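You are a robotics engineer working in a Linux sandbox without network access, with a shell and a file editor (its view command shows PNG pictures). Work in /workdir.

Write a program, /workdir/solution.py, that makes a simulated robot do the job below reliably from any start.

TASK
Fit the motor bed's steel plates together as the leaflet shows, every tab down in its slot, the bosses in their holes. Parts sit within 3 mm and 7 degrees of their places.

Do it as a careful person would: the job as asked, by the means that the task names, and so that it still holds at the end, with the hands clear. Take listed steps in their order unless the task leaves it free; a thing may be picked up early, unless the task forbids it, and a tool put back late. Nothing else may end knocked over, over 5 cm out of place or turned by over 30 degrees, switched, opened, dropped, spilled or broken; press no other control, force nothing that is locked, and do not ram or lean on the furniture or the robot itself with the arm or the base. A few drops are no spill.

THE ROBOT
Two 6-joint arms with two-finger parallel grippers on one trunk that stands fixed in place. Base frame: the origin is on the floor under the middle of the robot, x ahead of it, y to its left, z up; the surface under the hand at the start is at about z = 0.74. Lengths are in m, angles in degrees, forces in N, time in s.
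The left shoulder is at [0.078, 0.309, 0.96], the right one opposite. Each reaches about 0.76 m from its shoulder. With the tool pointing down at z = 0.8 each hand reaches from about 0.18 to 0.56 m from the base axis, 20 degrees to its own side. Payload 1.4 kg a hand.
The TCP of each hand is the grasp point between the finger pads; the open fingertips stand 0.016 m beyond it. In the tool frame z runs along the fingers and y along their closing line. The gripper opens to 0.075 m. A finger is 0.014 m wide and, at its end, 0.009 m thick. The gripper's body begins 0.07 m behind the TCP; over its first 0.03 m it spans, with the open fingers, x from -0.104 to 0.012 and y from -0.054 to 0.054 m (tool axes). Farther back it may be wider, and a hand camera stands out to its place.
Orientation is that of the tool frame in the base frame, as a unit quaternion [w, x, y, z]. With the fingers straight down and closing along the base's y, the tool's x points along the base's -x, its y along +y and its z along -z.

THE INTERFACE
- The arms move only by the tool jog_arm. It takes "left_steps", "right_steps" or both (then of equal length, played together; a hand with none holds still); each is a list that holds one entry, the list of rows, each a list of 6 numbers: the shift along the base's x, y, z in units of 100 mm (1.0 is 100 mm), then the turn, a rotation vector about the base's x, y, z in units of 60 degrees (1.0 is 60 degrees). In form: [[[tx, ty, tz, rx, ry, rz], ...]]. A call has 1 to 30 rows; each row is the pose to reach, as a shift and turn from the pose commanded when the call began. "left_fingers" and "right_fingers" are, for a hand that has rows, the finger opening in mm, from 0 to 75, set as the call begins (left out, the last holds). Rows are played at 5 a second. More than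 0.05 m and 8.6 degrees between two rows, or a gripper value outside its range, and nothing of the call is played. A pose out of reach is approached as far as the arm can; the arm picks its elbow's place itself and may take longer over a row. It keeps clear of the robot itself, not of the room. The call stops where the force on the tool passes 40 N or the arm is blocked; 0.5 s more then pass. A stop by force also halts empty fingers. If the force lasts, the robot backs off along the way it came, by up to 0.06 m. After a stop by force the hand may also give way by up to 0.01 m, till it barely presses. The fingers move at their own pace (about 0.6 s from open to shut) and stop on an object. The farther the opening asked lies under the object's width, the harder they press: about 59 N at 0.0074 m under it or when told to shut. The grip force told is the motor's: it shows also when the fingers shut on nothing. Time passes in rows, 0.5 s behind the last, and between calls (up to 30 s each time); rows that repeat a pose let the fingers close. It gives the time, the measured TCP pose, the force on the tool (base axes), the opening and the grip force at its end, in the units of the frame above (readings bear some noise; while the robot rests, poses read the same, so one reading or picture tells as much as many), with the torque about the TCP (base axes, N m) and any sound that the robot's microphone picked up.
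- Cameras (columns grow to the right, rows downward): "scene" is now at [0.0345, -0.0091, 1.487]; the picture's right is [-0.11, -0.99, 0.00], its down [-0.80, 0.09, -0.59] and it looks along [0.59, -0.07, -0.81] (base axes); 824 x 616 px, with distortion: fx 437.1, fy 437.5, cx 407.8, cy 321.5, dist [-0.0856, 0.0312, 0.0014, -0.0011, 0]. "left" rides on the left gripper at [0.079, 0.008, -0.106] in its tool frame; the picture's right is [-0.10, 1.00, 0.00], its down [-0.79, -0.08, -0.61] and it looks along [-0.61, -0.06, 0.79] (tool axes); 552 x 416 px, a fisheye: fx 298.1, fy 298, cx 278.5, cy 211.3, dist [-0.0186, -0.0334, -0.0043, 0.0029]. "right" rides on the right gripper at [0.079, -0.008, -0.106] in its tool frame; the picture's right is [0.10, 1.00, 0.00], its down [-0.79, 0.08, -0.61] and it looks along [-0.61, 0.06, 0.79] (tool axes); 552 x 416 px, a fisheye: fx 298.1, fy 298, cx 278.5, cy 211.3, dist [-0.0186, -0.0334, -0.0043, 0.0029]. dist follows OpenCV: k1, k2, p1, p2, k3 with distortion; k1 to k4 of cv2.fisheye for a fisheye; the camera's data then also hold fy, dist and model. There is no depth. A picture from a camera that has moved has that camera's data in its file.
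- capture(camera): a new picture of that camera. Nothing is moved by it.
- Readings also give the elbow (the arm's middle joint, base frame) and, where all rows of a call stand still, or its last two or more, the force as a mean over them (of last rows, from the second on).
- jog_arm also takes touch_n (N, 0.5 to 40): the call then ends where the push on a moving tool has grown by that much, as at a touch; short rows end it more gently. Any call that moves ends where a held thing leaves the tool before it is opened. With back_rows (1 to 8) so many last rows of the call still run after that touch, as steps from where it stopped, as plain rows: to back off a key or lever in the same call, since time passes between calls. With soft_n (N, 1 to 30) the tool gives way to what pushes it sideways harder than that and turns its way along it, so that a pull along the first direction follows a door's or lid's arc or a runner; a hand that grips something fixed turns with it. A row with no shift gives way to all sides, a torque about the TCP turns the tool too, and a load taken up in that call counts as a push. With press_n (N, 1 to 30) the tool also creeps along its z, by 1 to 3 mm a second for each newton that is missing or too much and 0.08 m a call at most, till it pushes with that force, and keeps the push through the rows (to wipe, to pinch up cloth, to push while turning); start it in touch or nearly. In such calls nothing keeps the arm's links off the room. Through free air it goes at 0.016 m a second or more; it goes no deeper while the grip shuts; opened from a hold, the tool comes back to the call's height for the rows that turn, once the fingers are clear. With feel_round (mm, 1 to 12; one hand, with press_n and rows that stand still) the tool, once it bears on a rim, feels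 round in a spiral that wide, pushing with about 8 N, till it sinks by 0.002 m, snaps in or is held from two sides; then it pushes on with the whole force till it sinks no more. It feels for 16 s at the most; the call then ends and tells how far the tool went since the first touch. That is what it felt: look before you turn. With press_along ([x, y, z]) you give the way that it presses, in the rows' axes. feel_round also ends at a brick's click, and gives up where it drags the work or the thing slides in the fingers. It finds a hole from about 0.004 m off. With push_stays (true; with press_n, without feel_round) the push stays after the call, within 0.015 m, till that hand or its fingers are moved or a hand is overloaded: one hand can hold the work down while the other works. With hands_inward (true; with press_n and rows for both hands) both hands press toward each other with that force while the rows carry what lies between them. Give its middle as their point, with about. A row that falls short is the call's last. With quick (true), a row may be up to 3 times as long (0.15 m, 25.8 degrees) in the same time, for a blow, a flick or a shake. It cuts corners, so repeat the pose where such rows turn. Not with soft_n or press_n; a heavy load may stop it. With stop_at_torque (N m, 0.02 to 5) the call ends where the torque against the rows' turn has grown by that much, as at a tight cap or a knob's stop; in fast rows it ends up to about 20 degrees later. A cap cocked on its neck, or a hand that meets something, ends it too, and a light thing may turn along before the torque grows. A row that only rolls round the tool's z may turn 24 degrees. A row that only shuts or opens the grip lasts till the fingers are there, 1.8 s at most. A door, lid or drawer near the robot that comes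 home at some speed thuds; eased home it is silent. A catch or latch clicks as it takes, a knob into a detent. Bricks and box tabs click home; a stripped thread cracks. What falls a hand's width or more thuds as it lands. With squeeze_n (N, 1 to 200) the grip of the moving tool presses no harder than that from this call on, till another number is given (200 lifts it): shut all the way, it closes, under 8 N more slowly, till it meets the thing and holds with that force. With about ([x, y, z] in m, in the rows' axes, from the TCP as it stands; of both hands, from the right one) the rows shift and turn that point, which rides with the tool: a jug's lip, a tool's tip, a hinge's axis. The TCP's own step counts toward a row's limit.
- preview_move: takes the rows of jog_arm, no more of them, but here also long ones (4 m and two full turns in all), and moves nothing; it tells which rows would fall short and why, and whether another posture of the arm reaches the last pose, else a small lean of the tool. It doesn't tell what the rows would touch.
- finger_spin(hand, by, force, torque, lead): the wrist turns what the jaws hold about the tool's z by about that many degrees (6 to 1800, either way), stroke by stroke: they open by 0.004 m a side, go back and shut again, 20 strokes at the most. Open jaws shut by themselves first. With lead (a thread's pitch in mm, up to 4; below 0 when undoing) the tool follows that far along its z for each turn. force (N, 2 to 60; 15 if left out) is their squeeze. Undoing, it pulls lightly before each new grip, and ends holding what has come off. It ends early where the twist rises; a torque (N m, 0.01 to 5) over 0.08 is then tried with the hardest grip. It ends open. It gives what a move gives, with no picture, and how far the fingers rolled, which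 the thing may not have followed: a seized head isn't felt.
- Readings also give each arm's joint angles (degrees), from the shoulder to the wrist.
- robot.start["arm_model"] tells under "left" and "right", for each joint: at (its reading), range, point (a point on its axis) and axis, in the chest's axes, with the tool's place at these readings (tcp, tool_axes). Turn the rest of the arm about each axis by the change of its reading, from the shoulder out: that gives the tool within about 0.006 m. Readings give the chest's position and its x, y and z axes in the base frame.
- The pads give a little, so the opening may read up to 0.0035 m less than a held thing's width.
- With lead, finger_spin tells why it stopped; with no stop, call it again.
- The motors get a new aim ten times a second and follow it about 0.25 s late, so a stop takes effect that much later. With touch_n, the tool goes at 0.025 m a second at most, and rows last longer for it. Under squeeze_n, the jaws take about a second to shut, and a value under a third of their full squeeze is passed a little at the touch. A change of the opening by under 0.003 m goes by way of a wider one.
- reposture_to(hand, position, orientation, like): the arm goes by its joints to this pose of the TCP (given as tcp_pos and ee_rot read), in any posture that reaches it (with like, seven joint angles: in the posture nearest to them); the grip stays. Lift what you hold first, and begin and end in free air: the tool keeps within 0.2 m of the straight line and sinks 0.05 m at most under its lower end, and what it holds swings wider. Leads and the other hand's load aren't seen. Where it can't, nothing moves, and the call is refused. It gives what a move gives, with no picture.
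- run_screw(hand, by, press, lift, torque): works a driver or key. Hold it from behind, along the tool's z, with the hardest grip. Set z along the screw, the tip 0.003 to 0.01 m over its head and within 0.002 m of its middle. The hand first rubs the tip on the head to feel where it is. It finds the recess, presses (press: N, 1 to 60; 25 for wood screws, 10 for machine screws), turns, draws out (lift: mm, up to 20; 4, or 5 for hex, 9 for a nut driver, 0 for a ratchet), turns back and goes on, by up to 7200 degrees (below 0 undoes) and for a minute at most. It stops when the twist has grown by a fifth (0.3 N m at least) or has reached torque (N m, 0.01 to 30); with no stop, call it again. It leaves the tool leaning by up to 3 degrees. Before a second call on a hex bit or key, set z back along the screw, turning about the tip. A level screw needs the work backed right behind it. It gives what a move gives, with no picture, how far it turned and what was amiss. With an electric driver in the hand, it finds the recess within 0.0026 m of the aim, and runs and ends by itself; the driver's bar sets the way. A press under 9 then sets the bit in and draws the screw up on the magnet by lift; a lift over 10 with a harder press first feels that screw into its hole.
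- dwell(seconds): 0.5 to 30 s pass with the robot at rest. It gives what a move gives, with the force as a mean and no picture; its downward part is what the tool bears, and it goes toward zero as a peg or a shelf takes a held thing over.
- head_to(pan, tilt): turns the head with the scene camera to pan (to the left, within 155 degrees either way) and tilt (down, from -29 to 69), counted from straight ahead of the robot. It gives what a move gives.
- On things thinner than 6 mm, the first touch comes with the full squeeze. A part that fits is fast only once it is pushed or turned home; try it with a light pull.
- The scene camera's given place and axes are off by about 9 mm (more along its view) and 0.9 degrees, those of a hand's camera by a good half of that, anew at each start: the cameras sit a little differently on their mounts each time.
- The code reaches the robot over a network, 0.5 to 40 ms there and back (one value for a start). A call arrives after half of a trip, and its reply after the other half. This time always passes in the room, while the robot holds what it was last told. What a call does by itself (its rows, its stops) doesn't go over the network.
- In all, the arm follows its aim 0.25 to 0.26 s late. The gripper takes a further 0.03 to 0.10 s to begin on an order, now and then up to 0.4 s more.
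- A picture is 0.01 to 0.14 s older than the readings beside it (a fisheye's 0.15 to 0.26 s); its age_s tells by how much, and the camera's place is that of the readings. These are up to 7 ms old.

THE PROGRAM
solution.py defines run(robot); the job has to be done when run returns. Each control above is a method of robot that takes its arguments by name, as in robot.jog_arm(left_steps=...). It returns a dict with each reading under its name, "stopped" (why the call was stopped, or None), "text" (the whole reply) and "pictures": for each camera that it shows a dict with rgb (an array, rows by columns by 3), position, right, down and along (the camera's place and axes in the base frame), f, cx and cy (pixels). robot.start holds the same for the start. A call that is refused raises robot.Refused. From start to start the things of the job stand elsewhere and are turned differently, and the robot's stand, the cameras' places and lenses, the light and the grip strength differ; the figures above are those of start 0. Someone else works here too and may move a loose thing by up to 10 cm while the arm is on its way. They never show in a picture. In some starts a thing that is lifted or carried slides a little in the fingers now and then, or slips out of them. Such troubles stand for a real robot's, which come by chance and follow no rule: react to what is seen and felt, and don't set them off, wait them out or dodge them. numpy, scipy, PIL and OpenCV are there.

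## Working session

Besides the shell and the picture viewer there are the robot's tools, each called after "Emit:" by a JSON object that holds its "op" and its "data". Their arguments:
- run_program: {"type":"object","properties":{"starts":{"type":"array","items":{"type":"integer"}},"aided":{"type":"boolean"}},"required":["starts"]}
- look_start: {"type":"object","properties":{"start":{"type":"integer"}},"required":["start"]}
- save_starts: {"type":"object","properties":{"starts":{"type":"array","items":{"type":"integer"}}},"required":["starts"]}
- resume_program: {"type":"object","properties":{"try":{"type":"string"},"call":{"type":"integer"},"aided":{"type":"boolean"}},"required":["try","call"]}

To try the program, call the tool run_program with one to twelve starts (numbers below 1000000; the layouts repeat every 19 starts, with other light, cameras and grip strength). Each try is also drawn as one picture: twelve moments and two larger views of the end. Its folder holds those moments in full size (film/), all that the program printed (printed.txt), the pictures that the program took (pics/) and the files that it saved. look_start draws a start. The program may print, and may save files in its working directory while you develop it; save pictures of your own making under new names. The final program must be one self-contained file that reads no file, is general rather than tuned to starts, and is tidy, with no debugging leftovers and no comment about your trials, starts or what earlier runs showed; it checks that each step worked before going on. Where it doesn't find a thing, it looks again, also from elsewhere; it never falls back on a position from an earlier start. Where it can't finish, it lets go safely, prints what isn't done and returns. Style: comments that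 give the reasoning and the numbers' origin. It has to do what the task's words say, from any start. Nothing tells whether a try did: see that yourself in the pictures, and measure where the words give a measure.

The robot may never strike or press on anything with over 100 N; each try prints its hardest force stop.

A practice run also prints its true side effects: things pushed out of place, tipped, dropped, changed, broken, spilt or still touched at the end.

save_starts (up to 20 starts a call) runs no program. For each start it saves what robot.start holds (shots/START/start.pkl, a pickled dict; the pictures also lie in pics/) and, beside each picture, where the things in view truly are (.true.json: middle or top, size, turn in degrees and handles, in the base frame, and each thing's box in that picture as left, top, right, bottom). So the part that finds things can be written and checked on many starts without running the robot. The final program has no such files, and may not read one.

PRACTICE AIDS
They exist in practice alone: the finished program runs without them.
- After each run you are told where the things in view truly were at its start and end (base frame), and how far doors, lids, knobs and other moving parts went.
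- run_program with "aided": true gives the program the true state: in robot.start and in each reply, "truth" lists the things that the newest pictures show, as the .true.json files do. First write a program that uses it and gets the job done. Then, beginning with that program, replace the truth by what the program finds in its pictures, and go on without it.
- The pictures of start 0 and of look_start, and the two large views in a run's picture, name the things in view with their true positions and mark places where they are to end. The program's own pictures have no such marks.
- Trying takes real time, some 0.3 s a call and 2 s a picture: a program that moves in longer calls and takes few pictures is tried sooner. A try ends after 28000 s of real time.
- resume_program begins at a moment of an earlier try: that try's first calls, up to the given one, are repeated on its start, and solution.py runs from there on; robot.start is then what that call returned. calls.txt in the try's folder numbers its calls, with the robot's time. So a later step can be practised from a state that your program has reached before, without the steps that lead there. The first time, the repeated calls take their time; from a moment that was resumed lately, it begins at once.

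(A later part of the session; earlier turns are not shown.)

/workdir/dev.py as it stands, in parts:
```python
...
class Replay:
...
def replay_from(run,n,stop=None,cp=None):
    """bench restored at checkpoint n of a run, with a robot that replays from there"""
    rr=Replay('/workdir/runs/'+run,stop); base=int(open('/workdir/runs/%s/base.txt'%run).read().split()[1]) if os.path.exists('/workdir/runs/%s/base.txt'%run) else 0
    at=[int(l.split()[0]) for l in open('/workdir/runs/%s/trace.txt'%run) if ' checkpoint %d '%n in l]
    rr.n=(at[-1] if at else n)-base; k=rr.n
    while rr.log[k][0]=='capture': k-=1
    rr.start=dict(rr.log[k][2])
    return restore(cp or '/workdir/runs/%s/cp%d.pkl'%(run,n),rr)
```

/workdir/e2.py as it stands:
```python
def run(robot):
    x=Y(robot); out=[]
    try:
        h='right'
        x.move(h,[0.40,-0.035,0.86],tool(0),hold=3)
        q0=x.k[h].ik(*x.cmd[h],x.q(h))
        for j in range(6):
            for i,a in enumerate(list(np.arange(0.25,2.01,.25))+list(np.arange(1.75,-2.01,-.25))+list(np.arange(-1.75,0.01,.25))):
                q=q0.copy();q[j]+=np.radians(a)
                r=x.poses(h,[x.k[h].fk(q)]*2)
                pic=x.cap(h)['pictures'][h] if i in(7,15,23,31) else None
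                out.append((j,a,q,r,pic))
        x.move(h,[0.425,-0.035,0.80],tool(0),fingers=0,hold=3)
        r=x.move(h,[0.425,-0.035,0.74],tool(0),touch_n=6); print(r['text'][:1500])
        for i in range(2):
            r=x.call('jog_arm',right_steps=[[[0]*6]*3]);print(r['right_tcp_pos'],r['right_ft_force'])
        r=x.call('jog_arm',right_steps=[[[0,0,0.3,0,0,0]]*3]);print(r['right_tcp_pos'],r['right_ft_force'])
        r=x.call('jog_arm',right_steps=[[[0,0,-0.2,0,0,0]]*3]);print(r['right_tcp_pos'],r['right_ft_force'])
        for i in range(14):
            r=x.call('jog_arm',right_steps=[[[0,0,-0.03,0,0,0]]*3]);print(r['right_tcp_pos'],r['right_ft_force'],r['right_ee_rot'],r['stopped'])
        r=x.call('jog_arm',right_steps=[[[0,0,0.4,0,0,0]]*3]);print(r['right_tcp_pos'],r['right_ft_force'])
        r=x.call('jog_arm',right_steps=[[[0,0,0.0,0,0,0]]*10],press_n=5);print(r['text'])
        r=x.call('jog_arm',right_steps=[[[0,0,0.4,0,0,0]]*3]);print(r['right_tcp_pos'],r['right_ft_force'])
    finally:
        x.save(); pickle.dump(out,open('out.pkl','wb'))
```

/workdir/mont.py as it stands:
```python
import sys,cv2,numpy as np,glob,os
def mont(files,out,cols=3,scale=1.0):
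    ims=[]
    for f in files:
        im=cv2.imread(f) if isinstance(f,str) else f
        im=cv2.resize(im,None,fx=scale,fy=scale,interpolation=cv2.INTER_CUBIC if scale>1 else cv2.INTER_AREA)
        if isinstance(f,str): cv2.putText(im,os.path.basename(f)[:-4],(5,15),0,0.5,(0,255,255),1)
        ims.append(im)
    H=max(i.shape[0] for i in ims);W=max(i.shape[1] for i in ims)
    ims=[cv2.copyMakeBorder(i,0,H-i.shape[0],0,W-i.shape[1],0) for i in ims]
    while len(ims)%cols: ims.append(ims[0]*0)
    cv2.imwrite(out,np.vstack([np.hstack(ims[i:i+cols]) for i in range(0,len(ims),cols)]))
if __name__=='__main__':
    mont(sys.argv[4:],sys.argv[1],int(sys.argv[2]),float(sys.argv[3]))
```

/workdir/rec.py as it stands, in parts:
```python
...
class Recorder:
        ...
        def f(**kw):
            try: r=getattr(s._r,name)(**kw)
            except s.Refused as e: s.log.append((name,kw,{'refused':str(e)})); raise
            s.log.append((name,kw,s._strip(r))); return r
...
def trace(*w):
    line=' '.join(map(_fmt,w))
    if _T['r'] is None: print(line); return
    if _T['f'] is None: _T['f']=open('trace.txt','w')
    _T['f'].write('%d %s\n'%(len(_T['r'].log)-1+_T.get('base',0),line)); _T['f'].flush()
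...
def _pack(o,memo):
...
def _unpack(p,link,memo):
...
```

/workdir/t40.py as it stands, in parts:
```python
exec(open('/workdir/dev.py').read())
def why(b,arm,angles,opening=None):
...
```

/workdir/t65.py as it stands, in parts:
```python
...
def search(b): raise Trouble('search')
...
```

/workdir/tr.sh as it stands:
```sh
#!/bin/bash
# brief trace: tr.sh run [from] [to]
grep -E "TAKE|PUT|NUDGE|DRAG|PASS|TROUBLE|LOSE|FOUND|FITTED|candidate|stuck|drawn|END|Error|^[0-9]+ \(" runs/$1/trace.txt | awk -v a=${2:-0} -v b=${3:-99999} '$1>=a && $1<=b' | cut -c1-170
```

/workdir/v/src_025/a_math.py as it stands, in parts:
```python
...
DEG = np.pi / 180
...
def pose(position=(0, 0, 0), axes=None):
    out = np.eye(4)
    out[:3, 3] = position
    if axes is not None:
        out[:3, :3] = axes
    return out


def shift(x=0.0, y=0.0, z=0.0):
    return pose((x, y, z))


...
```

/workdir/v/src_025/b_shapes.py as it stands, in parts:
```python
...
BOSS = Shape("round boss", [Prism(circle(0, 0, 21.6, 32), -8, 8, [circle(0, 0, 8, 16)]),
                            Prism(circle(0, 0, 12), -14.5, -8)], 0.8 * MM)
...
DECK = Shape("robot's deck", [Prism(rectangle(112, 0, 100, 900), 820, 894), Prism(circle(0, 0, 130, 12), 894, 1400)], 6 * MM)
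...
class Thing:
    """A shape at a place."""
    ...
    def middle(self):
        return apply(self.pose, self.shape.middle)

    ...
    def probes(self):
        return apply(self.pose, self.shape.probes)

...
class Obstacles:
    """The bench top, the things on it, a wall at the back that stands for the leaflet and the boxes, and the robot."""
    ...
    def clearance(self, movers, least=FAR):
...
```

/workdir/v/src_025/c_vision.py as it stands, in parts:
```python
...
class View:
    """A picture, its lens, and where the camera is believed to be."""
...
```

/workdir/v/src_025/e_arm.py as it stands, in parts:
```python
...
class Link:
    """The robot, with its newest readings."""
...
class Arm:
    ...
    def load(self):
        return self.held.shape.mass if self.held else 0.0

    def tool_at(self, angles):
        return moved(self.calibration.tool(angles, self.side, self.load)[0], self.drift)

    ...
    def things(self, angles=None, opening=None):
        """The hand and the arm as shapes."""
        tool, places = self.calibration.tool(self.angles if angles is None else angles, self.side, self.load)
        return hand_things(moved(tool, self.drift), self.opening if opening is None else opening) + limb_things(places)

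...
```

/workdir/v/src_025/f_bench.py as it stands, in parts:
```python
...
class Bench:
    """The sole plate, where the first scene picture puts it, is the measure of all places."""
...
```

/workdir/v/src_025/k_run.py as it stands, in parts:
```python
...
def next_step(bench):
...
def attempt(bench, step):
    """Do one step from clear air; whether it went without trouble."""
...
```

```bash
cd /workdir && ls runs/027_start81/s05*jpg; awk '$1>=538 && $1<=568' runs/027_start81/trace.txt | grep -v misfit | cut -c1-150; awk '$1==538 || $1==512' runs/027_start81/trace.txt | grep boss | cut -c1-120; python3 mont.py v/m.jpg 1 0.6 runs/027_start81/s0512_fitted.jpg runs/027_start81/s0538_fitted.jpg runs/027_start81/s0569_fitted.jpg
```

```text
runs/027_start81/s0512_fitted.jpg
runs/027_start81/s0524_held.jpg
runs/027_start81/s0538_fitted.jpg
runs/027_start81/s0550_held.jpg
runs/027_start81/s0569_fitted.jpg
runs/027_start81/s0580_held.jpg
538 FITTED round boss [-0.71 -0.02 0.35 0.82 -1.59 -0.09] 0.70 198
538 checkpoint 536 t 1482.10 wall 2410 cpu 279 MB 315
540 TAKE round boss right 5.79 21.60 [8.29 0.00 -13.75 0.00 -56.00 0.00]
542 near round boss [5.48 -0.54 -1.15 0.78 0.34 0.00] 0.72 144
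544 miss [1.95 1.64 4.46 0.48 -0.33 0.06]
545 width 19.80
547 watch 27.84
550 slid? 0.46 69.99 [2.67 0.07 3.43 0.13 -23.39 -0.04] 0.63 105.42
550 held (1 1) [2.67 0.07 3.43 0.13 -23.39 -0.04] 0.63 167 drift [0.13 -0.26 -0.02 0.09 0.11 0.03]
550   high [9.48 -0.84 33.81 0.11 -23.41 -0.40] goal [-0.426 0.051 0.114]
557 held (1 1) [0.41 -0.07 -1.40 0.00 0.24 -0.07] 0.62 173 drift [-0.38 0.57 0.44 0.10 0.11 0.12]
557   hover [-0.69 0.81 1.69 -0.04 0.21 -0.12] 2.04
563   press [0.00 0.00 -3.50] -> [-1.41 -1.59 1.15 4.99 -7.19 0.01]
564   press [-0.00 -0.00 -4.00] -> [-0.72 0.21 0.14 0.05 -0.30 0.01]
566 let go, spring [0.59 0.29 0.70 -0.06 -0.11 0.03]
512 FITTED round boss [-0.52 -0.52 -0.17 -0.29 -1.06 -0.08] 0.76 142
512     round boss [-0.41 -0.40 -0.56 -0.11 -1.29 -0.00] 0.73 100 misfit [-0.31 0.55]
538 FITTED round boss [-0.71 -0.02 0.35 0.82 -1.59 -0.09] 0.70 198
538     round boss [-0.85 -0.38 -0.17 1.42 -0.71 -0.01] 0.75 102 misfit [0.14 0.89]
538     round boss [-0.90 0.44 -0.08 0.03 -1.53 0.00] 0.71 111 misfit [0.21 0.96]
```

View /workdir/v/m.jpg

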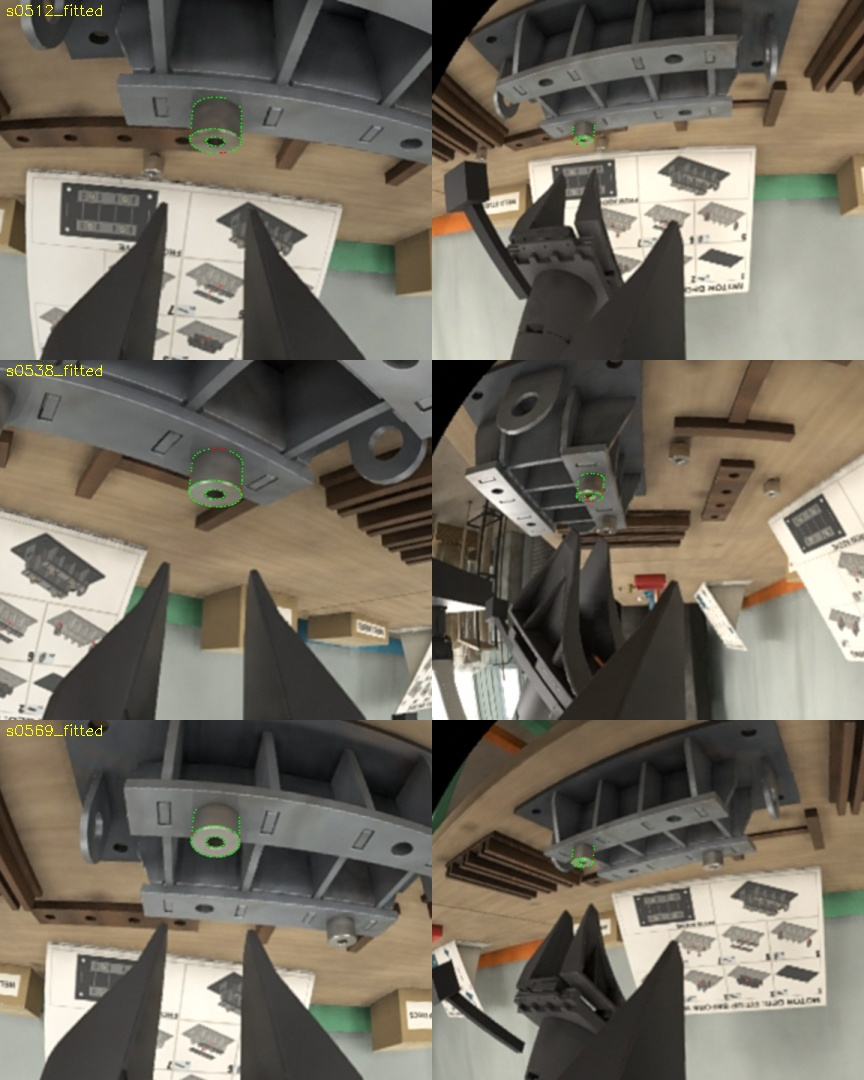

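```bash
cd /workdir && cat > t66.py <<'E'
exec(open('/workdir/dev.py').read())
run,cp,last=sys.argv[1],int(sys.argv[2]),int(sys.argv[3])
b=replay_from(run,cp); rr=b.link.robot
T=[t for t in b.fitted if t.shape is BOSS]
print([t.middle.round(3) for t in T])
orig=Arm.follow
def follow(self,path,*a,**k):
    path=list(path); res=[]
    for t in T:
        ob=Obstacles([t],floor=0); ob.things[0]=Thing(DECK,shift(z=-5)); ob.probes[0]=ob.things[0].probes
        best=(1,None,None)
        for i,q in enumerate(path):
            th=self.things(q)
            if self.held: th.append(Thing(self.held.shape,th[2].pose@self.grip))
            for m in th:
                c=ob.clearance([m],0.05) if m.shape is not DECK else 1
                if c<best[0]: best=(c,i,m.shape.name)
        res.append((round(best[0]*1000),best[1],best[2]))
    print(rr.n+1,self.hand,len(path),res,self.tool_at(path[-1])[:3,3].round(3))
    return orig(self,path,*a,**k)
Arm.follow=follow; rr.stop=last; trace=lambda *a:None
try: next_step(b)
except Replay.End: pass
E
python3 t66.py 027_start81 536 570 | cut -c1-130; python3 mont.py v/m.jpg 1 0.6 runs/027_start81/s0550_held.jpg
```

```text
[array([ 0.54, -0.04,  0.82]), array([0.54, 0.06, 0.82])]
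539 left 25 [(50, 0, 'finger'), (50, 0, 'finger')] [0.24 0.55 0.96]
541 right 16 [(27, 8, 'hand camera'), (40, 0, 'finger')] [ 0.73 -0.1   0.82]
543 right 3 [(50, 0, 'finger'), (50, 0, 'finger')] [ 0.74 -0.1   0.81]
544 right 6 [(50, 0, 'finger'), (50, 0, 'finger')] [ 0.74 -0.1   0.77]
545 right 3 [(50, 0, 'finger'), (50, 0, 'finger')] [ 0.74 -0.1   0.77]
546 right 10 [(50, 0, 'finger'), (50, 0, 'finger')] [ 0.74 -0.1   0.82]
547 right 23 [(22, 6, 'hand camera'), (50, 0, 'finger')] [ 0.45 -0.04  0.87]
548 left 19 [(50, 0, 'finger'), (50, 0, 'finger')] [0.33 0.16 0.95]
551 right 8 [(50, 0, 'finger'), (50, 0, 'finger')] [ 0.44 -0.04  0.85]
552 right 18 [(50, 0, 'finger'), (50, 0, 'finger')] [ 0.44 -0.04  0.85]
553 right 18 [(50, 0, 'finger'), (50, 0, 'finger')] [ 0.44 -0.04  0.85]
554 right 18 [(50, 0, 'finger'), (50, 0, 'finger')] [ 0.44 -0.04  0.85]
555 right 18 [(50, 0, 'finger'), (50, 0, 'finger')] [ 0.44 -0.04  0.85]
558 right 1 [(50, 0, 'finger'), (50, 0, 'finger')] [ 0.44 -0.04  0.85]
559 right 18 [(50, 0, 'finger'), (50, 0, 'finger')] [ 0.44 -0.04  0.85]
560 right 18 [(50, 0, 'finger'), (50, 0, 'finger')] [ 0.44 -0.04  0.85]
561 right 18 [(50, 0, 'finger'), (50, 0, 'finger')] [ 0.44 -0.04  0.85]
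562 right 18 [(50, 0, 'finger'), (50, 0, 'finger')] [ 0.44 -0.04  0.85]
563 right 7 [(50, 0, 'finger'), (50, 0, 'finger')] [ 0.44 -0.04  0.85]
564 right 10 [(50, 0, 'finger'), (50, 0, 'finger')] [ 0.45 -0.04  0.84]
565 right 6 [(50, 0, 'finger'), (50, 0, 'finger')] [ 0.45 -0.04  0.84]
566 right 3 [(50, 0, 'finger'), (50, 0, 'finger')] [ 0.45 -0.04  0.84]
567 right 8 [(50, 0, 'finger'), (50, 0, 'finger')] [ 0.45 -0.04  0.89]
```

View /workdir/v/m.jpg

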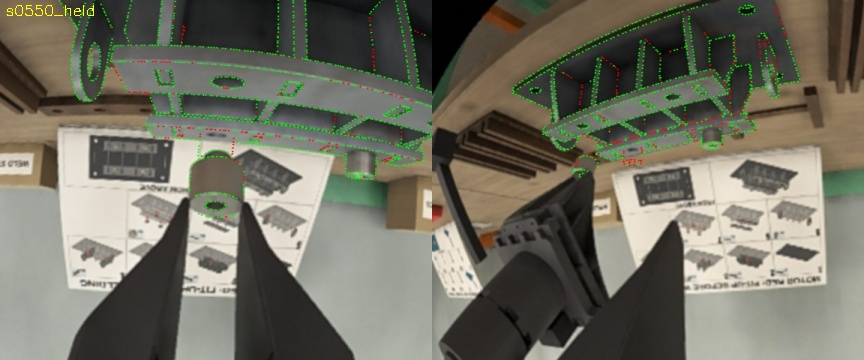

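```bash
cd /workdir && cat > t67.py <<'E'
exec(open('/workdir/dev.py').read())
b=replay_from('027_start81',536); rr=b.link.robot
T=[t for t in b.fitted if t.shape is BOSS][0]
orig=Arm.follow
def follow(self,path,*a,**k):
    if rr.n+1==547:
        for q in path[:16]:
            th=self.things(q); h=Thing(self.held.shape,th[2].pose@self.grip)
            d=lambda m: round(1000*np.linalg.norm(m.probes[:,None]-T.probes[None],axis=2).min())
            print(h.middle.round(3),'boss',d(h),'finger',d(th[0]),d(th[1]),'palm',d(th[2]),'cam',d(th[3]),(q/DEG).round(0))
    return orig(self,path,*a,**k)
Arm.follow=follow; rr.stop=549; trace=lambda *a:None
try: next_step(b)
except Replay.End: pass
print(T.middle.round(3))
for n in (544,545,546,547): r=rr.log[n][2]; print(r['right_ft_force'],r['right_gripper_width'],r['text'][:200].replace('\n',' '))
E
python3 t67.py | cut -c1-230; grep -l "sound\|heard\|thud" runs/027_start81/*.txt; python3 - <<'E'
import pickle,re,collections
for run in ('027_start81','027_start72','027_start77'):
    L=pickle.load(open('/workdir/runs/%s/log.pkl'%run,'rb'))
    ks=collections.Counter(k for l in L for k in l[2]); print([k for k,v in ks.items() if v<100])
    for i,l in enumerate(L):
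        t=l[2].get('text','')
        m=re.search(r'.{0,40}(thud|click|sound|heard|microphone).{0,60}',t)
        if m: print(run,i,m.group(0))
E
```

```text
[ 0.74 -0.09  0.8 ] boss 183 finger 125 160 palm 98 cam 100 [ 16.  78. -59. -73.   8.  12.]
[ 0.74 -0.08  0.81] boss 177 finger 119 153 palm 93 cam 90 [ 17.  76. -57. -73.   7.  11.]
[ 0.73 -0.07  0.81] boss 169 finger 113 144 palm 89 cam 77 [ 18.  74. -54. -73.   5.  10.]
[ 0.72 -0.07  0.82] boss 158 finger 105 133 palm 85 cam 62 [ 20.  71. -50. -74.   3.   8.]
[ 0.71 -0.06  0.82] boss 144 finger 97 121 palm 82 cam 43 [ 21.  68. -45. -75.   0.   6.]
[ 0.69 -0.04  0.83] boss 127 finger 91 108 palm 83 cam 25 [ 23.  64. -40. -76.  -3.   4.]
[ 0.67 -0.03  0.84] boss 108 finger 87 96 palm 83 cam 22 [ 26.  59. -33. -77.  -6.   1.]
[ 0.65 -0.03  0.85] boss 87 finger 84 86 palm 83 cam 36 [ 28.  54. -26. -78. -10.  -2.]
[ 0.62 -0.02  0.86] boss 66 finger 78 77 palm 87 cam 58 [ 31.  49. -19. -79. -14.  -5.]
[ 0.59 -0.01  0.87] boss 50 finger 71 67 palm 96 cam 84 [ 33.  44. -12. -80. -18.  -8.]
[ 0.56 -0.01  0.88] boss 42 finger 65 58 palm 107 cam 111 [ 36.  39.  -5. -81. -22. -11.]
[ 0.54 -0.02  0.88] boss 44 finger 66 60 palm 122 cam 137 [ 38.  34.   2. -82. -25. -14.]
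[ 0.52 -0.02  0.89] boss 50 finger 71 66 palm 138 cam 160 [ 40.  30.   8. -83. -29. -17.]
[ 0.5  -0.02  0.89] boss 59 finger 79 74 palm 153 cam 179 [ 42.  26.  12. -83. -31. -19.]
[ 0.48 -0.03  0.89] boss 69 finger 86 83 palm 165 cam 194 [ 43.  24.  16. -84. -33. -20.]
[ 0.47 -0.03  0.89] boss 78 finger 94 92 palm 175 cam 206 [ 44.  21.  19. -84. -35. -22.]
[ 0.54 -0.04  0.82]
[-5.2, -1.9, 1.7] 0.0379 time: 1505.9 left_tcp_pos: [0.2211, 0.5504, 0.959] left_ee_rot: [0.084, -0.263, 0.961, 0.02] left_ft_force: [0.9, 1.2, 0.5] left_moment: [0.0, 0.0, -0.03] left_gripper_width: 0.0752 left_grip_force: 0
[-0.5, 0.3, 1.7] 0.0198 time: 1507.2 left_tcp_pos: [0.221, 0.5504, 0.959] left_ee_rot: [0.084, -0.264, 0.961, 0.02] left_ft_force: [2.1, 1.5, 0.1] left_mean force: [1.21, 1.47, 0.53] left_moment: [-0.04, 0.0, 0.01] left_grip
[-1.5, -0.4, -1.2] 0.0198 time: 1509.8 left_tcp_pos: [0.2207, 0.5501, 0.9587] left_ee_rot: [0.084, -0.264, 0.961, 0.02] left_ft_force: [1.2, 1.3, 0.4] left_moment: [0.02, -0.04, -0.04] left_gripper_width: 0.0752 left_grip_forc
[-0.1, -0.3, 0.6] 0.0198 time: 1515.3 left_tcp_pos: [0.2204, 0.55, 0.9586] left_ee_rot: [0.084, -0.264, 0.961, 0.02] left_ft_force: [0.7, 0.8, 0.7] left_mean force: [1.32, 1.06, 0.68] left_moment: [0.0, -0.02, -0.01] left_gri
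['arm_model', 'stopped in row 22 (right hand)']
['arm_model', 'stopped in row 7 (right hand)', 'stopped in row 1 (right hand)']
['arm_model', 'stopped in row 10 (left hand)', 'stopped in row 12 (left hand)', 'stopped in row 1 (right hand)', 'right hand out of reach, approached as far as the arm can']
```

```bash
cd /workdir && ./tr.sh 027_start72 300 | cut -c1-130; grep -n "" runs/027_start72/trace.txt | tail -32 | grep -v misfit | cut -d: -f2- | cut -c1-140
```

```text
300 TAKE lifting eye right 0.21 5.00 [1.74 0.00 -49.97 0.00 -10.00 0.00]
323 TROUBLE the lifting eye slipped out of the fingers
323 LOSE lifting eye [0.325 0.125 0.769]
325 FOUND lifting eye [0.331 0.151 0.772] [0.00 0.00 1.00]
327 TAKE top rail right 2.61 34.00 [1.74 0.00 -13.97 0.00 -10.00 0.00]
356 FITTED top rail [-0.62 0.12 0.01 -0.56 0.07 -0.24] 0.77 581
358 TAKE top rail right 3.44 34.00 [3.42 0.00 -14.43 0.00 -20.00 0.00]
364 TROUBLE the top rail did not come between the fingers as it should
364 LOSE top rail [0.535 -0.004 0.742]
380 candidate top rail [0.538 0.017 0.743] [0.00 -0.00 1.00] 0.78
380 FOUND top rail [0.538 0.017 0.743] [0.00 -0.00 1.00]
380 TAKE top rail right 6.28 34.00 [-30.00 0.00 -14.36 0.00 -30.00 0.00]
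387 PUT top rail [0.417 -0.480 0.743] [0.00 0.00 1.00]
395 TAKE top rail right 3.27 34.00 [0.00 0.00 -13.00 0.00 0.00 0.00]
425 FITTED top rail [-0.58 0.44 -0.01 -1.20 0.14 0.19] 0.79 492
427 TAKE round boss right 0.72 21.60 [2.59 0.00 -11.77 0.00 -15.00 0.00]
434 TROUBLE the round boss slipped out of the fingers
434 LOSE round boss [0.450 -0.389 0.811]
436 TROUBLE the right arm: stopped in row 1 (right hand): the held thing left the tool; the commanded pose is now the measured one
445 candidate round boss [0.471 -0.363 0.750] [-0.04 -0.02 -1.00] 0.59
445 FOUND round boss [0.471 -0.363 0.750] [-0.04 -0.02 -1.00]
445 TAKE round boss right 0.76 21.60 [2.59 0.00 -11.77 0.00 -15.00 0.00]
469 FITTED round boss [-0.23 -0.18 -0.50 -1.16 -1.32 -0.06] 0.73 180
471 TAKE round boss right 1.07 21.60 [5.00 0.00 -11.86 0.00 -30.00 0.00]
495 FITTED round boss [-0.46 -0.25 -0.05 -0.77 -1.27 -0.04] 0.77 185
497 TAKE round boss left 1.11 21.60 [5.00 0.00 -11.86 0.00 -30.00 0.00]
524 FITTED round boss [-0.71 -0.96 -0.38 0.33 -1.65 0.03] 0.74 159
524 TROUBLE the round boss cannot be taken as it lies
524 LOSE round boss [0.471 -0.363 0.750]
534 candidate round boss [0.470 -0.363 0.750] [-0.03 -0.02 -1.00] 0.58
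534 FOUND round boss [0.470 -0.363 0.750] [-0.03 -0.02 -1.00]
534 TROUBLE the round boss cannot be taken as it lies
534 LOSE round boss [0.470 -0.363 0.750]
540 candidate round boss [0.470 -0.363 0.751] [-0.04 -0.03 -1.00] 0.60
540 FOUND round boss [0.470 -0.363 0.751] [-0.04 -0.03 -1.00]
540 TROUBLE the round boss cannot be taken as it lies
540 LOSE round boss [0.470 -0.363 0.751]
546 candidate round boss [0.471 -0.363 0.749] [-0.02 -0.02 -1.00] 0.59
546 FOUND round boss [0.471 -0.363 0.749] [-0.02 -0.02 -1.00]
546 TROUBLE the round boss cannot be taken as it lies
546 LOSE round boss [0.471 -0.363 0.749]
552 candidate round boss [0.470 -0.363 0.751] [-0.04 -0.01 -1.00] 0.60
552 FOUND round boss [0.470 -0.363 0.751] [-0.04 -0.01 -1.00]
552 TROUBLE the round boss cannot be taken as it lies
552 LOSE round boss [0.470 -0.363 0.751]
558 candidate round boss [0.470 -0.363 0.750] [-0.03 -0.01 -1.00] 0.59
558 FOUND round boss [0.470 -0.363 0.750] [-0.03 -0.01 -1.00]
558 TROUBLE the round boss cannot be taken as it lies
558 LOSE round boss [0.470 -0.363 0.750]
564 candidate round boss [0.471 -0.363 0.750] [-0.03 -0.03 -1.00] 0.59
564 FOUND round boss [0.471 -0.363 0.750] [-0.03 -0.03 -1.00]
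564 TROUBLE the round boss cannot be taken as it lies
564 LOSE round boss [0.471 -0.363 0.750]
570 candidate round boss [0.468 -0.361 0.749] [0.05 -0.01 1.00] 0.63
570 FOUND round boss [0.468 -0.361 0.749] [0.05 -0.01 1.00]
570 TAKE round boss right 0.98 21.60 [-3.42 0.00 -11.93 0.00 20.00 0.00]
595 FITTED round boss [1.79 -3.55 0.03 -1.23 -0.39 0.02] 0.72 150
595 TROUBLE the round boss is not right down
596 TAKE round boss left 1.44 21.60 [2.59 0.00 -11.77 0.00 -15.00 0.00]
620 FITTED round boss [-1.12 -1.89 1.29 1.16 -1.56 -0.04] 0.49 182
624 END 0 open
595 TROUBLE the round boss is not right down
595 checkpoint 593 t 1806.80 wall 3292 cpu 671 MB 306
596 TAKE round boss left 1.44 21.60 [2.59 0.00 -11.77 0.00 -15.00 0.00]
598 near round boss [0.22 -0.08 -0.38 0.51 -0.02 0.00] 0.70 125
600 miss [-0.31 -0.27 0.57 0.11 0.05 -0.01]
601 width 19.90
603 watch 29.46
607 slid? 0.55 89.13 [-1.40 -0.16 -1.42 0.17 2.34 -0.04] 0.55 88.54
607 held (1 1) [-1.38 -0.18 -1.43 0.00 2.03 -0.01] 0.55 162 drift [0.39 0.12 0.11 -0.05 0.22 -0.15]
607   high [1.05 -0.80 37.94 -0.46 2.12 -0.51] goal [-0.788 -0.023 -0.211]
613 slid? 0.50 78.65 [0.25 -0.13 1.10 0.04 -3.89 0.00] 0.51 78.79
613 held (1 1) [-0.21 0.07 0.52 -0.00 0.51 -0.02] 0.50 158 drift [-0.08 0.17 0.22 -0.03 0.20 -0.07]
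613   hover [-0.08 -0.29 0.18 0.00 0.54 0.19] 0.46
614   press [0.00 0.00 -3.50] -> [-7.23 -3.98 1.37 3.72 -6.41 -0.19]
615   press [-0.00 -0.00 -4.00] -> [-5.80 -2.80 -0.53 -0.44 0.92 -0.04]
617 let go, spring [0.69 -0.31 0.70 -0.00 -0.19 -0.02]
620 FITTED round boss [-1.12 -1.89 1.29 1.16 -1.56 -0.04] 0.49 182
624 END 0 open
```

```bash
cd /workdir && ./tr.sh 027_start77 190 620 | grep -v "LOSE\|candidate" | cut -c1-112 | head -60; python3 - <<'E'
import glob
print([f[-22:] for f in sorted(glob.glob('/workdir/runs/027_start77/s0[2-5]*found.jpg'))])
E
```

```text
214 FITTED square middle rib [-0.23 0.25 -0.32 0.01 0.21 0.09] 0.70 263
216 TAKE sloped end rib left 1.27 5.00 [5.00 0.00 -46.36 0.00 -30.00 0.00]
247 FITTED sloped end rib [0.14 0.17 0.18 0.21 0.05 0.35] 0.71 325
248 TAKE sloped end rib left 1.07 5.00 [5.00 0.00 -46.36 0.00 -30.00 0.00]
254 TROUBLE the sloped end rib slipped out of the fingers
256 FOUND sloped end rib [0.435 0.336 0.781] [0.01 0.00 1.00]
256 TAKE sloped end rib left 1.36 5.00 [3.42 0.00 -54.43 0.00 -20.00 0.00]
281 FITTED sloped end rib [-0.21 0.16 -0.38 -0.16 0.23 -0.01] 0.76 294
282 TAKE lifting eye right -0.06 5.00 [0.00 0.00 -49.00 0.00 0.00 0.00]
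295 TROUBLE the lifting eye slipped out of the fingers
297 TROUBLE the left arm: stopped in row 1 (right hand): the held thing left the tool; the commanded pose is now
315 FOUND lifting eye [0.446 0.176 0.779] [-0.00 0.15 0.99]
315 TAKE lifting eye right -0.03 5.00 [1.74 0.00 -49.97 0.00 -10.00 0.00]
321 TROUBLE the lifting eye did not come between the fingers as it should
322 FOUND lifting eye [0.515 -0.274 0.780] [-0.00 0.06 1.00]
323 TAKE lifting eye right 0.08 5.00 [3.42 0.00 -50.43 0.00 -20.00 0.00]
364   stuck
399   stuck
441 FITTED lifting eye [0.35 -1.07 0.01 -0.35 0.14 -0.24] 0.69 231
442 TAKE lifting eye left 0.14 5.00 [1.74 0.00 -49.97 0.00 -10.00 0.00]
448 TROUBLE the lifting eye did not come between the fingers as it should
449 FOUND lifting eye [0.445 0.179 0.779] [0.00 0.01 1.00]
450 TAKE lifting eye left -0.06 5.00 [0.00 0.00 -49.00 0.00 0.00 0.00]
456 TROUBLE the lifting eye did not come between the fingers as it should
457 FOUND lifting eye [0.456 0.183 0.781] [-0.00 -0.07 1.00]
458 TAKE lifting eye left 0.08 5.00 [3.42 0.00 -50.43 0.00 -20.00 0.00]
464 TROUBLE the lifting eye did not come between the fingers as it should
479 FOUND lifting eye [0.418 -0.172 0.780] [-0.00 0.00 1.00]
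479 TAKE lifting eye right 1.09 5.00 [5.00 0.00 -50.36 0.00 -30.00 0.00]
511 FITTED lifting eye [0.29 -0.38 -0.15 -0.58 0.04 -0.08] 0.64 283
513 TAKE top rail left 3.62 34.00 [3.42 0.00 -14.43 0.00 -20.00 0.00]
552 FITTED top rail [-0.25 -0.15 -0.50 -0.55 0.02 0.02] 0.74 471
572 FOUND lifting eye [0.445 0.176 0.780] [-0.00 0.15 0.99]
572 TAKE lifting eye left 1.20 5.00 [6.43 0.00 -49.76 0.00 -40.00 0.00]
574 TROUBLE the lifting eye is not quite where it was
574 TAKE lifting eye left 1.21 5.00 [6.43 0.00 -49.76 0.00 -40.00 0.00]
580 TROUBLE the lifting eye did not come between the fingers as it should
595 FOUND lifting eye [0.420 -0.190 0.772] [-0.00 -0.23 0.97]
595 TAKE lifting eye right 0.67 5.00 [5.00 0.00 -50.36 0.00 -30.00 0.00]
601 TROUBLE the lifting eye did not come between the fingers as it should
616 FOUND lifting eye [0.444 0.176 0.780] [-0.00 0.15 0.99]
616 TAKE lifting eye left 1.12 5.00 [7.66 0.00 -48.65 0.00 -50.00 0.00]
618 TROUBLE the lifting eye is not quite where it was
618 TAKE lifting eye left 1.11 5.00 [7.66 0.00 -48.65 0.00 -50.00 0.00]
['tart77/s0256_found.jpg', 'tart77/s0315_found.jpg', 'tart77/s0322_found.jpg', 'tart77/s0449_found.jpg', 'tart77/s0457_found.jpg', 'tart77/s0479_found.jpg', 'tart77/s0572_found.jpg', 'tart77/s0595_found.jpg']
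```

```bash
cd /workdir && awk '$1>=290 && $1<=322' runs/027_start77/trace.txt | grep -v "review\|misfit" | cut -c1-130 | head -30; R=runs/027_start77; python3 mont.py v/m.jpg 2 0.42 $R/s0315_found.jpg $R/s0441_fitted.jpg $R/s0479_found.jpg $R/s0511_fitted.jpg $R/s0552_fitted.jpg $R/s0595_found.jpg
```

```text
290 watch 60.17
294 held (1 1) [0.17 -0.21 -0.71 -0.00 0.07 0.00] 0.75 176 drift [0.59 -0.18 -0.08 0.02 0.17 -0.05]
294   high [2.58 1.83 40.37 0.34 -0.23 0.21] goal [0.000 0.000 0.000]
295 TROUBLE the lifting eye slipped out of the fingers
295 LOSE lifting eye [0.423 -0.155 0.800]
295 checkpoint 295 t 774.20 wall 1355 cpu 158 MB 319
296 near lifting eye [2.75 -1.18 -0.08 4.76 -0.02 4.21] 0.29 123
296 near lifting eye [1.92 -3.82 -0.13 3.75 -0.14 -0.85] 0.34 121
296 near lifting eye [4.08 12.00 -0.08 -2.22 0.04 0.67] 0.30 227
296 near lifting eye [10.71 -10.82 -0.69 3.38 0.06 0.59] 0.43 122
296 near lifting eye [0.00 0.00 0.00 0.00 0.00 0.00] 0.00 0
296 near lifting eye [8.38 0.80 0.49 -0.09 0.07 -1.21] 0.54 41
296 near lifting eye [0.00 0.00 0.00 0.00 0.00 0.00] 0.00 0
296 near lifting eye [-8.14 -12.10 0.35 -2.67 -0.05 1.51] 0.36 172
296 near lifting eye [0.00 0.00 0.00 0.00 0.00 0.00] 0.00 0
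296 near lifting eye [-5.43 15.72 -0.15 2.44 -0.13 0.01] 0.29 242
297 TROUBLE the left arm: stopped in row 1 (right hand): the held thing left the tool; the commanded pose is now the measured one
297 checkpoint 297 t 777.40 wall 1368 cpu 160 MB 319
299 near lifting eye [2.73 -2.79 -0.04 6.56 -0.03 -0.15] 0.36 125
299 near lifting eye [1.58 -3.66 -0.10 6.35 0.01 -0.19] 0.34 130
299 near lifting eye [-5.59 13.81 -0.32 -0.78 -0.09 1.48] 0.26 209
299 near lifting eye [11.36 -10.07 -0.63 2.86 0.09 1.53] 0.44 122
299 near lifting eye [0.00 0.00 0.00 0.00 0.00 0.00] 0.00 0
299 near lifting eye [5.34 2.70 0.53 -0.11 0.07 -0.20] 0.50 43
299 near lifting eye [0.00 0.00 0.00 0.00 0.00 0.00] 0.00 0
299 near lifting eye [-7.25 -11.60 0.24 -2.38 -0.13 0.68] 0.34 168
299 near lifting eye [0.00 0.00 0.00 0.00 0.00 0.00] 0.00 0
299 near lifting eye [-9.87 15.20 -0.32 3.21 0.17 -0.82] 0.29 247
315 near lifting eye [0.04 -1.27 -0.15 -0.03 0.07 -1.48] 0.76 260
315 near long rib [0.32 -0.18 -0.16 -0.18 -0.24 0.04] 0.72 490
```

View /workdir/v/m.jpg

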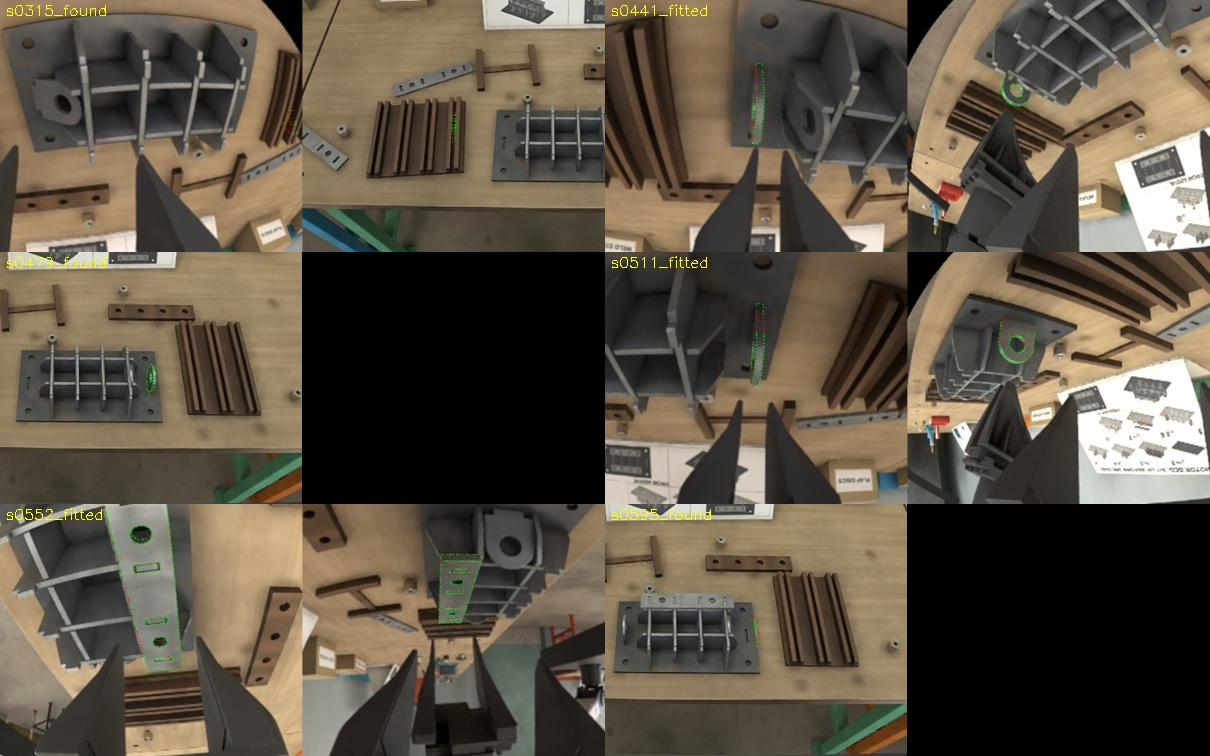

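```bash
cd /workdir && cp -r src v/src_027 && pkill -f t65.py; mkdir -p v/cases && cat >> dev.py <<'E'
def save_case(path,bench,views,extra=None):
    pickle.dump([_pack([bench,[v.blockers for v in views],extra],{}),[(dict(v.picture,rgb=cv2.imencode('.png',v.rgb)[1]),v.pose,cv2.imencode('.png',v.usable)[1],v.anchored) for v in views]],open(path,'wb'))
def load_case(path):
    p,V=pickle.load(open(path,'rb'))
    class R: start=pickle.load(open('/workdir/shots/0/start.pkl','rb'))
    b,bl,extra=_unpack(p,Link(R),{}); views=[]
    for o,fresh in [(t,Thing(t.shape,t.pose)) for t in b.things+b.missing]+[(a,Arm(b.link,a.hand)) for a in b.arms.values()]+[(b,Bench(R))]:
        for k,v in fresh.__dict__.items(): o.__dict__.setdefault(k,v)
    for (pic,ps,us,an),k in zip(V,bl):
        v=View(dict(pic,rgb=cv2.imdecode(pic['rgb'],1))); v.picture=dict(pic,rgb=v.rgb); v.pose=ps; v.usable=cv2.imdecode(us,0); v.anchored=an; v.blockers=k; views.append(v)
    return b,views,extra
E
cat > t68.py <<'E'
# save the first close search after each slip of a run as a case
exec(open('/workdir/dev.py').read())
class Done(BaseException): pass
for run in sys.argv[1:]:
    L=open('/workdir/runs/%s/trace.txt'%run).read().splitlines(); cps=[]; want=False; cp=None
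    for l in L:
        if 'slipped out' in l: want=True
        if ' checkpoint ' in l: cp=int(l.split()[2])
        if want and ' review ' in l: cps.append(cp); want=False
    for cp in cps:
        b=replay_from(run,cp); trace=lambda *a:None
        def review(bench,views):
            save_case('v/cases/%s_%d.pkl'%(run.replace('start',''),cp),bench,views); print(run,cp,len(views),[int(v.anchored) for v in views],[(t.shape.name,t.middle.round(3)) for t in bench.missing]); raise Done
        try: attempt(b,next_step)
        except (Done,Replay.End): pass
        except Exception as e: print(run,cp,repr(e))
E
SRC=v/src_027 python3 t68.py 027_start77 027_start72 027_start81 027_start73 2>&1 | cut -c1-150; SRC=v/src_025 python3 t68.py 025_start66 025_start67 2>&1 | cut -c1-150; ls v | grep src_; grep -n "checkpoint\|review sole" runs/026_start31/trace.txt | head -4
```

```text
027_start77 297 5 [1, 1, 1, 1, 1] [('lifting eye', array([ 0.42, -0.15,  0.8 ]))]
027_start72 364 5 [1, 1, 1, 1, 1] [('top rail', array([ 0.54, -0.  ,  0.74]))]
027_start72 436 3 [0, 1, 1] [('round boss', array([ 0.45, -0.39,  0.81]))]
027_start81 390 5 [1, 1, 1, 1, 1] [('top rail', array([ 0.49, -0.05,  0.85]))]
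027_start73 68 4 [0, 0, 1, 1] [('round boss', array([ 0.47, -0.36,  0.77]))]
027_start73 109 5 [1, 1, 1, 1, 1] [('top rail', array([ 0.7 , -0.03,  0.84]))]
027_start73 557 3 [0, 1, 1] [('round boss', array([ 0.78, -0.13,  0.75]))]
025_start66 54 5 [1, 1, 1, 1, 1] [('round boss', array([0.42, 0.04, 0.85]))]
025_start66 78 5 [1, 1, 1, 1, 1] [('round boss', array([0.41, 0.11, 0.85]))]
025_start66 490 3 [1, 0, 1] [('top rail', array([0.68, 0.27, 0.74]))]
025_start66 505 3 [1, 0, 1] [('top rail', array([0.69, 0.27, 0.8 ]))]
025_start67 90 5 [1, 1, 1, 1, 1] [('round boss', array([ 0.38, -0.23,  0.89]))]
src_023
src_024
src_025
src_027
1:215 checkpoint 215 t 619.20 wall 558 cpu 2 MB 88
7:231 review sole plate [-0.03 -0.02 0.00 0.00 0.00 -0.05] 0.81 700
22:231 checkpoint 230 t 668.90 wall 615 cpu 14 MB 138
28:239 checkpoint 238 t 706.10 wall 661 cpu 27 MB 138
```

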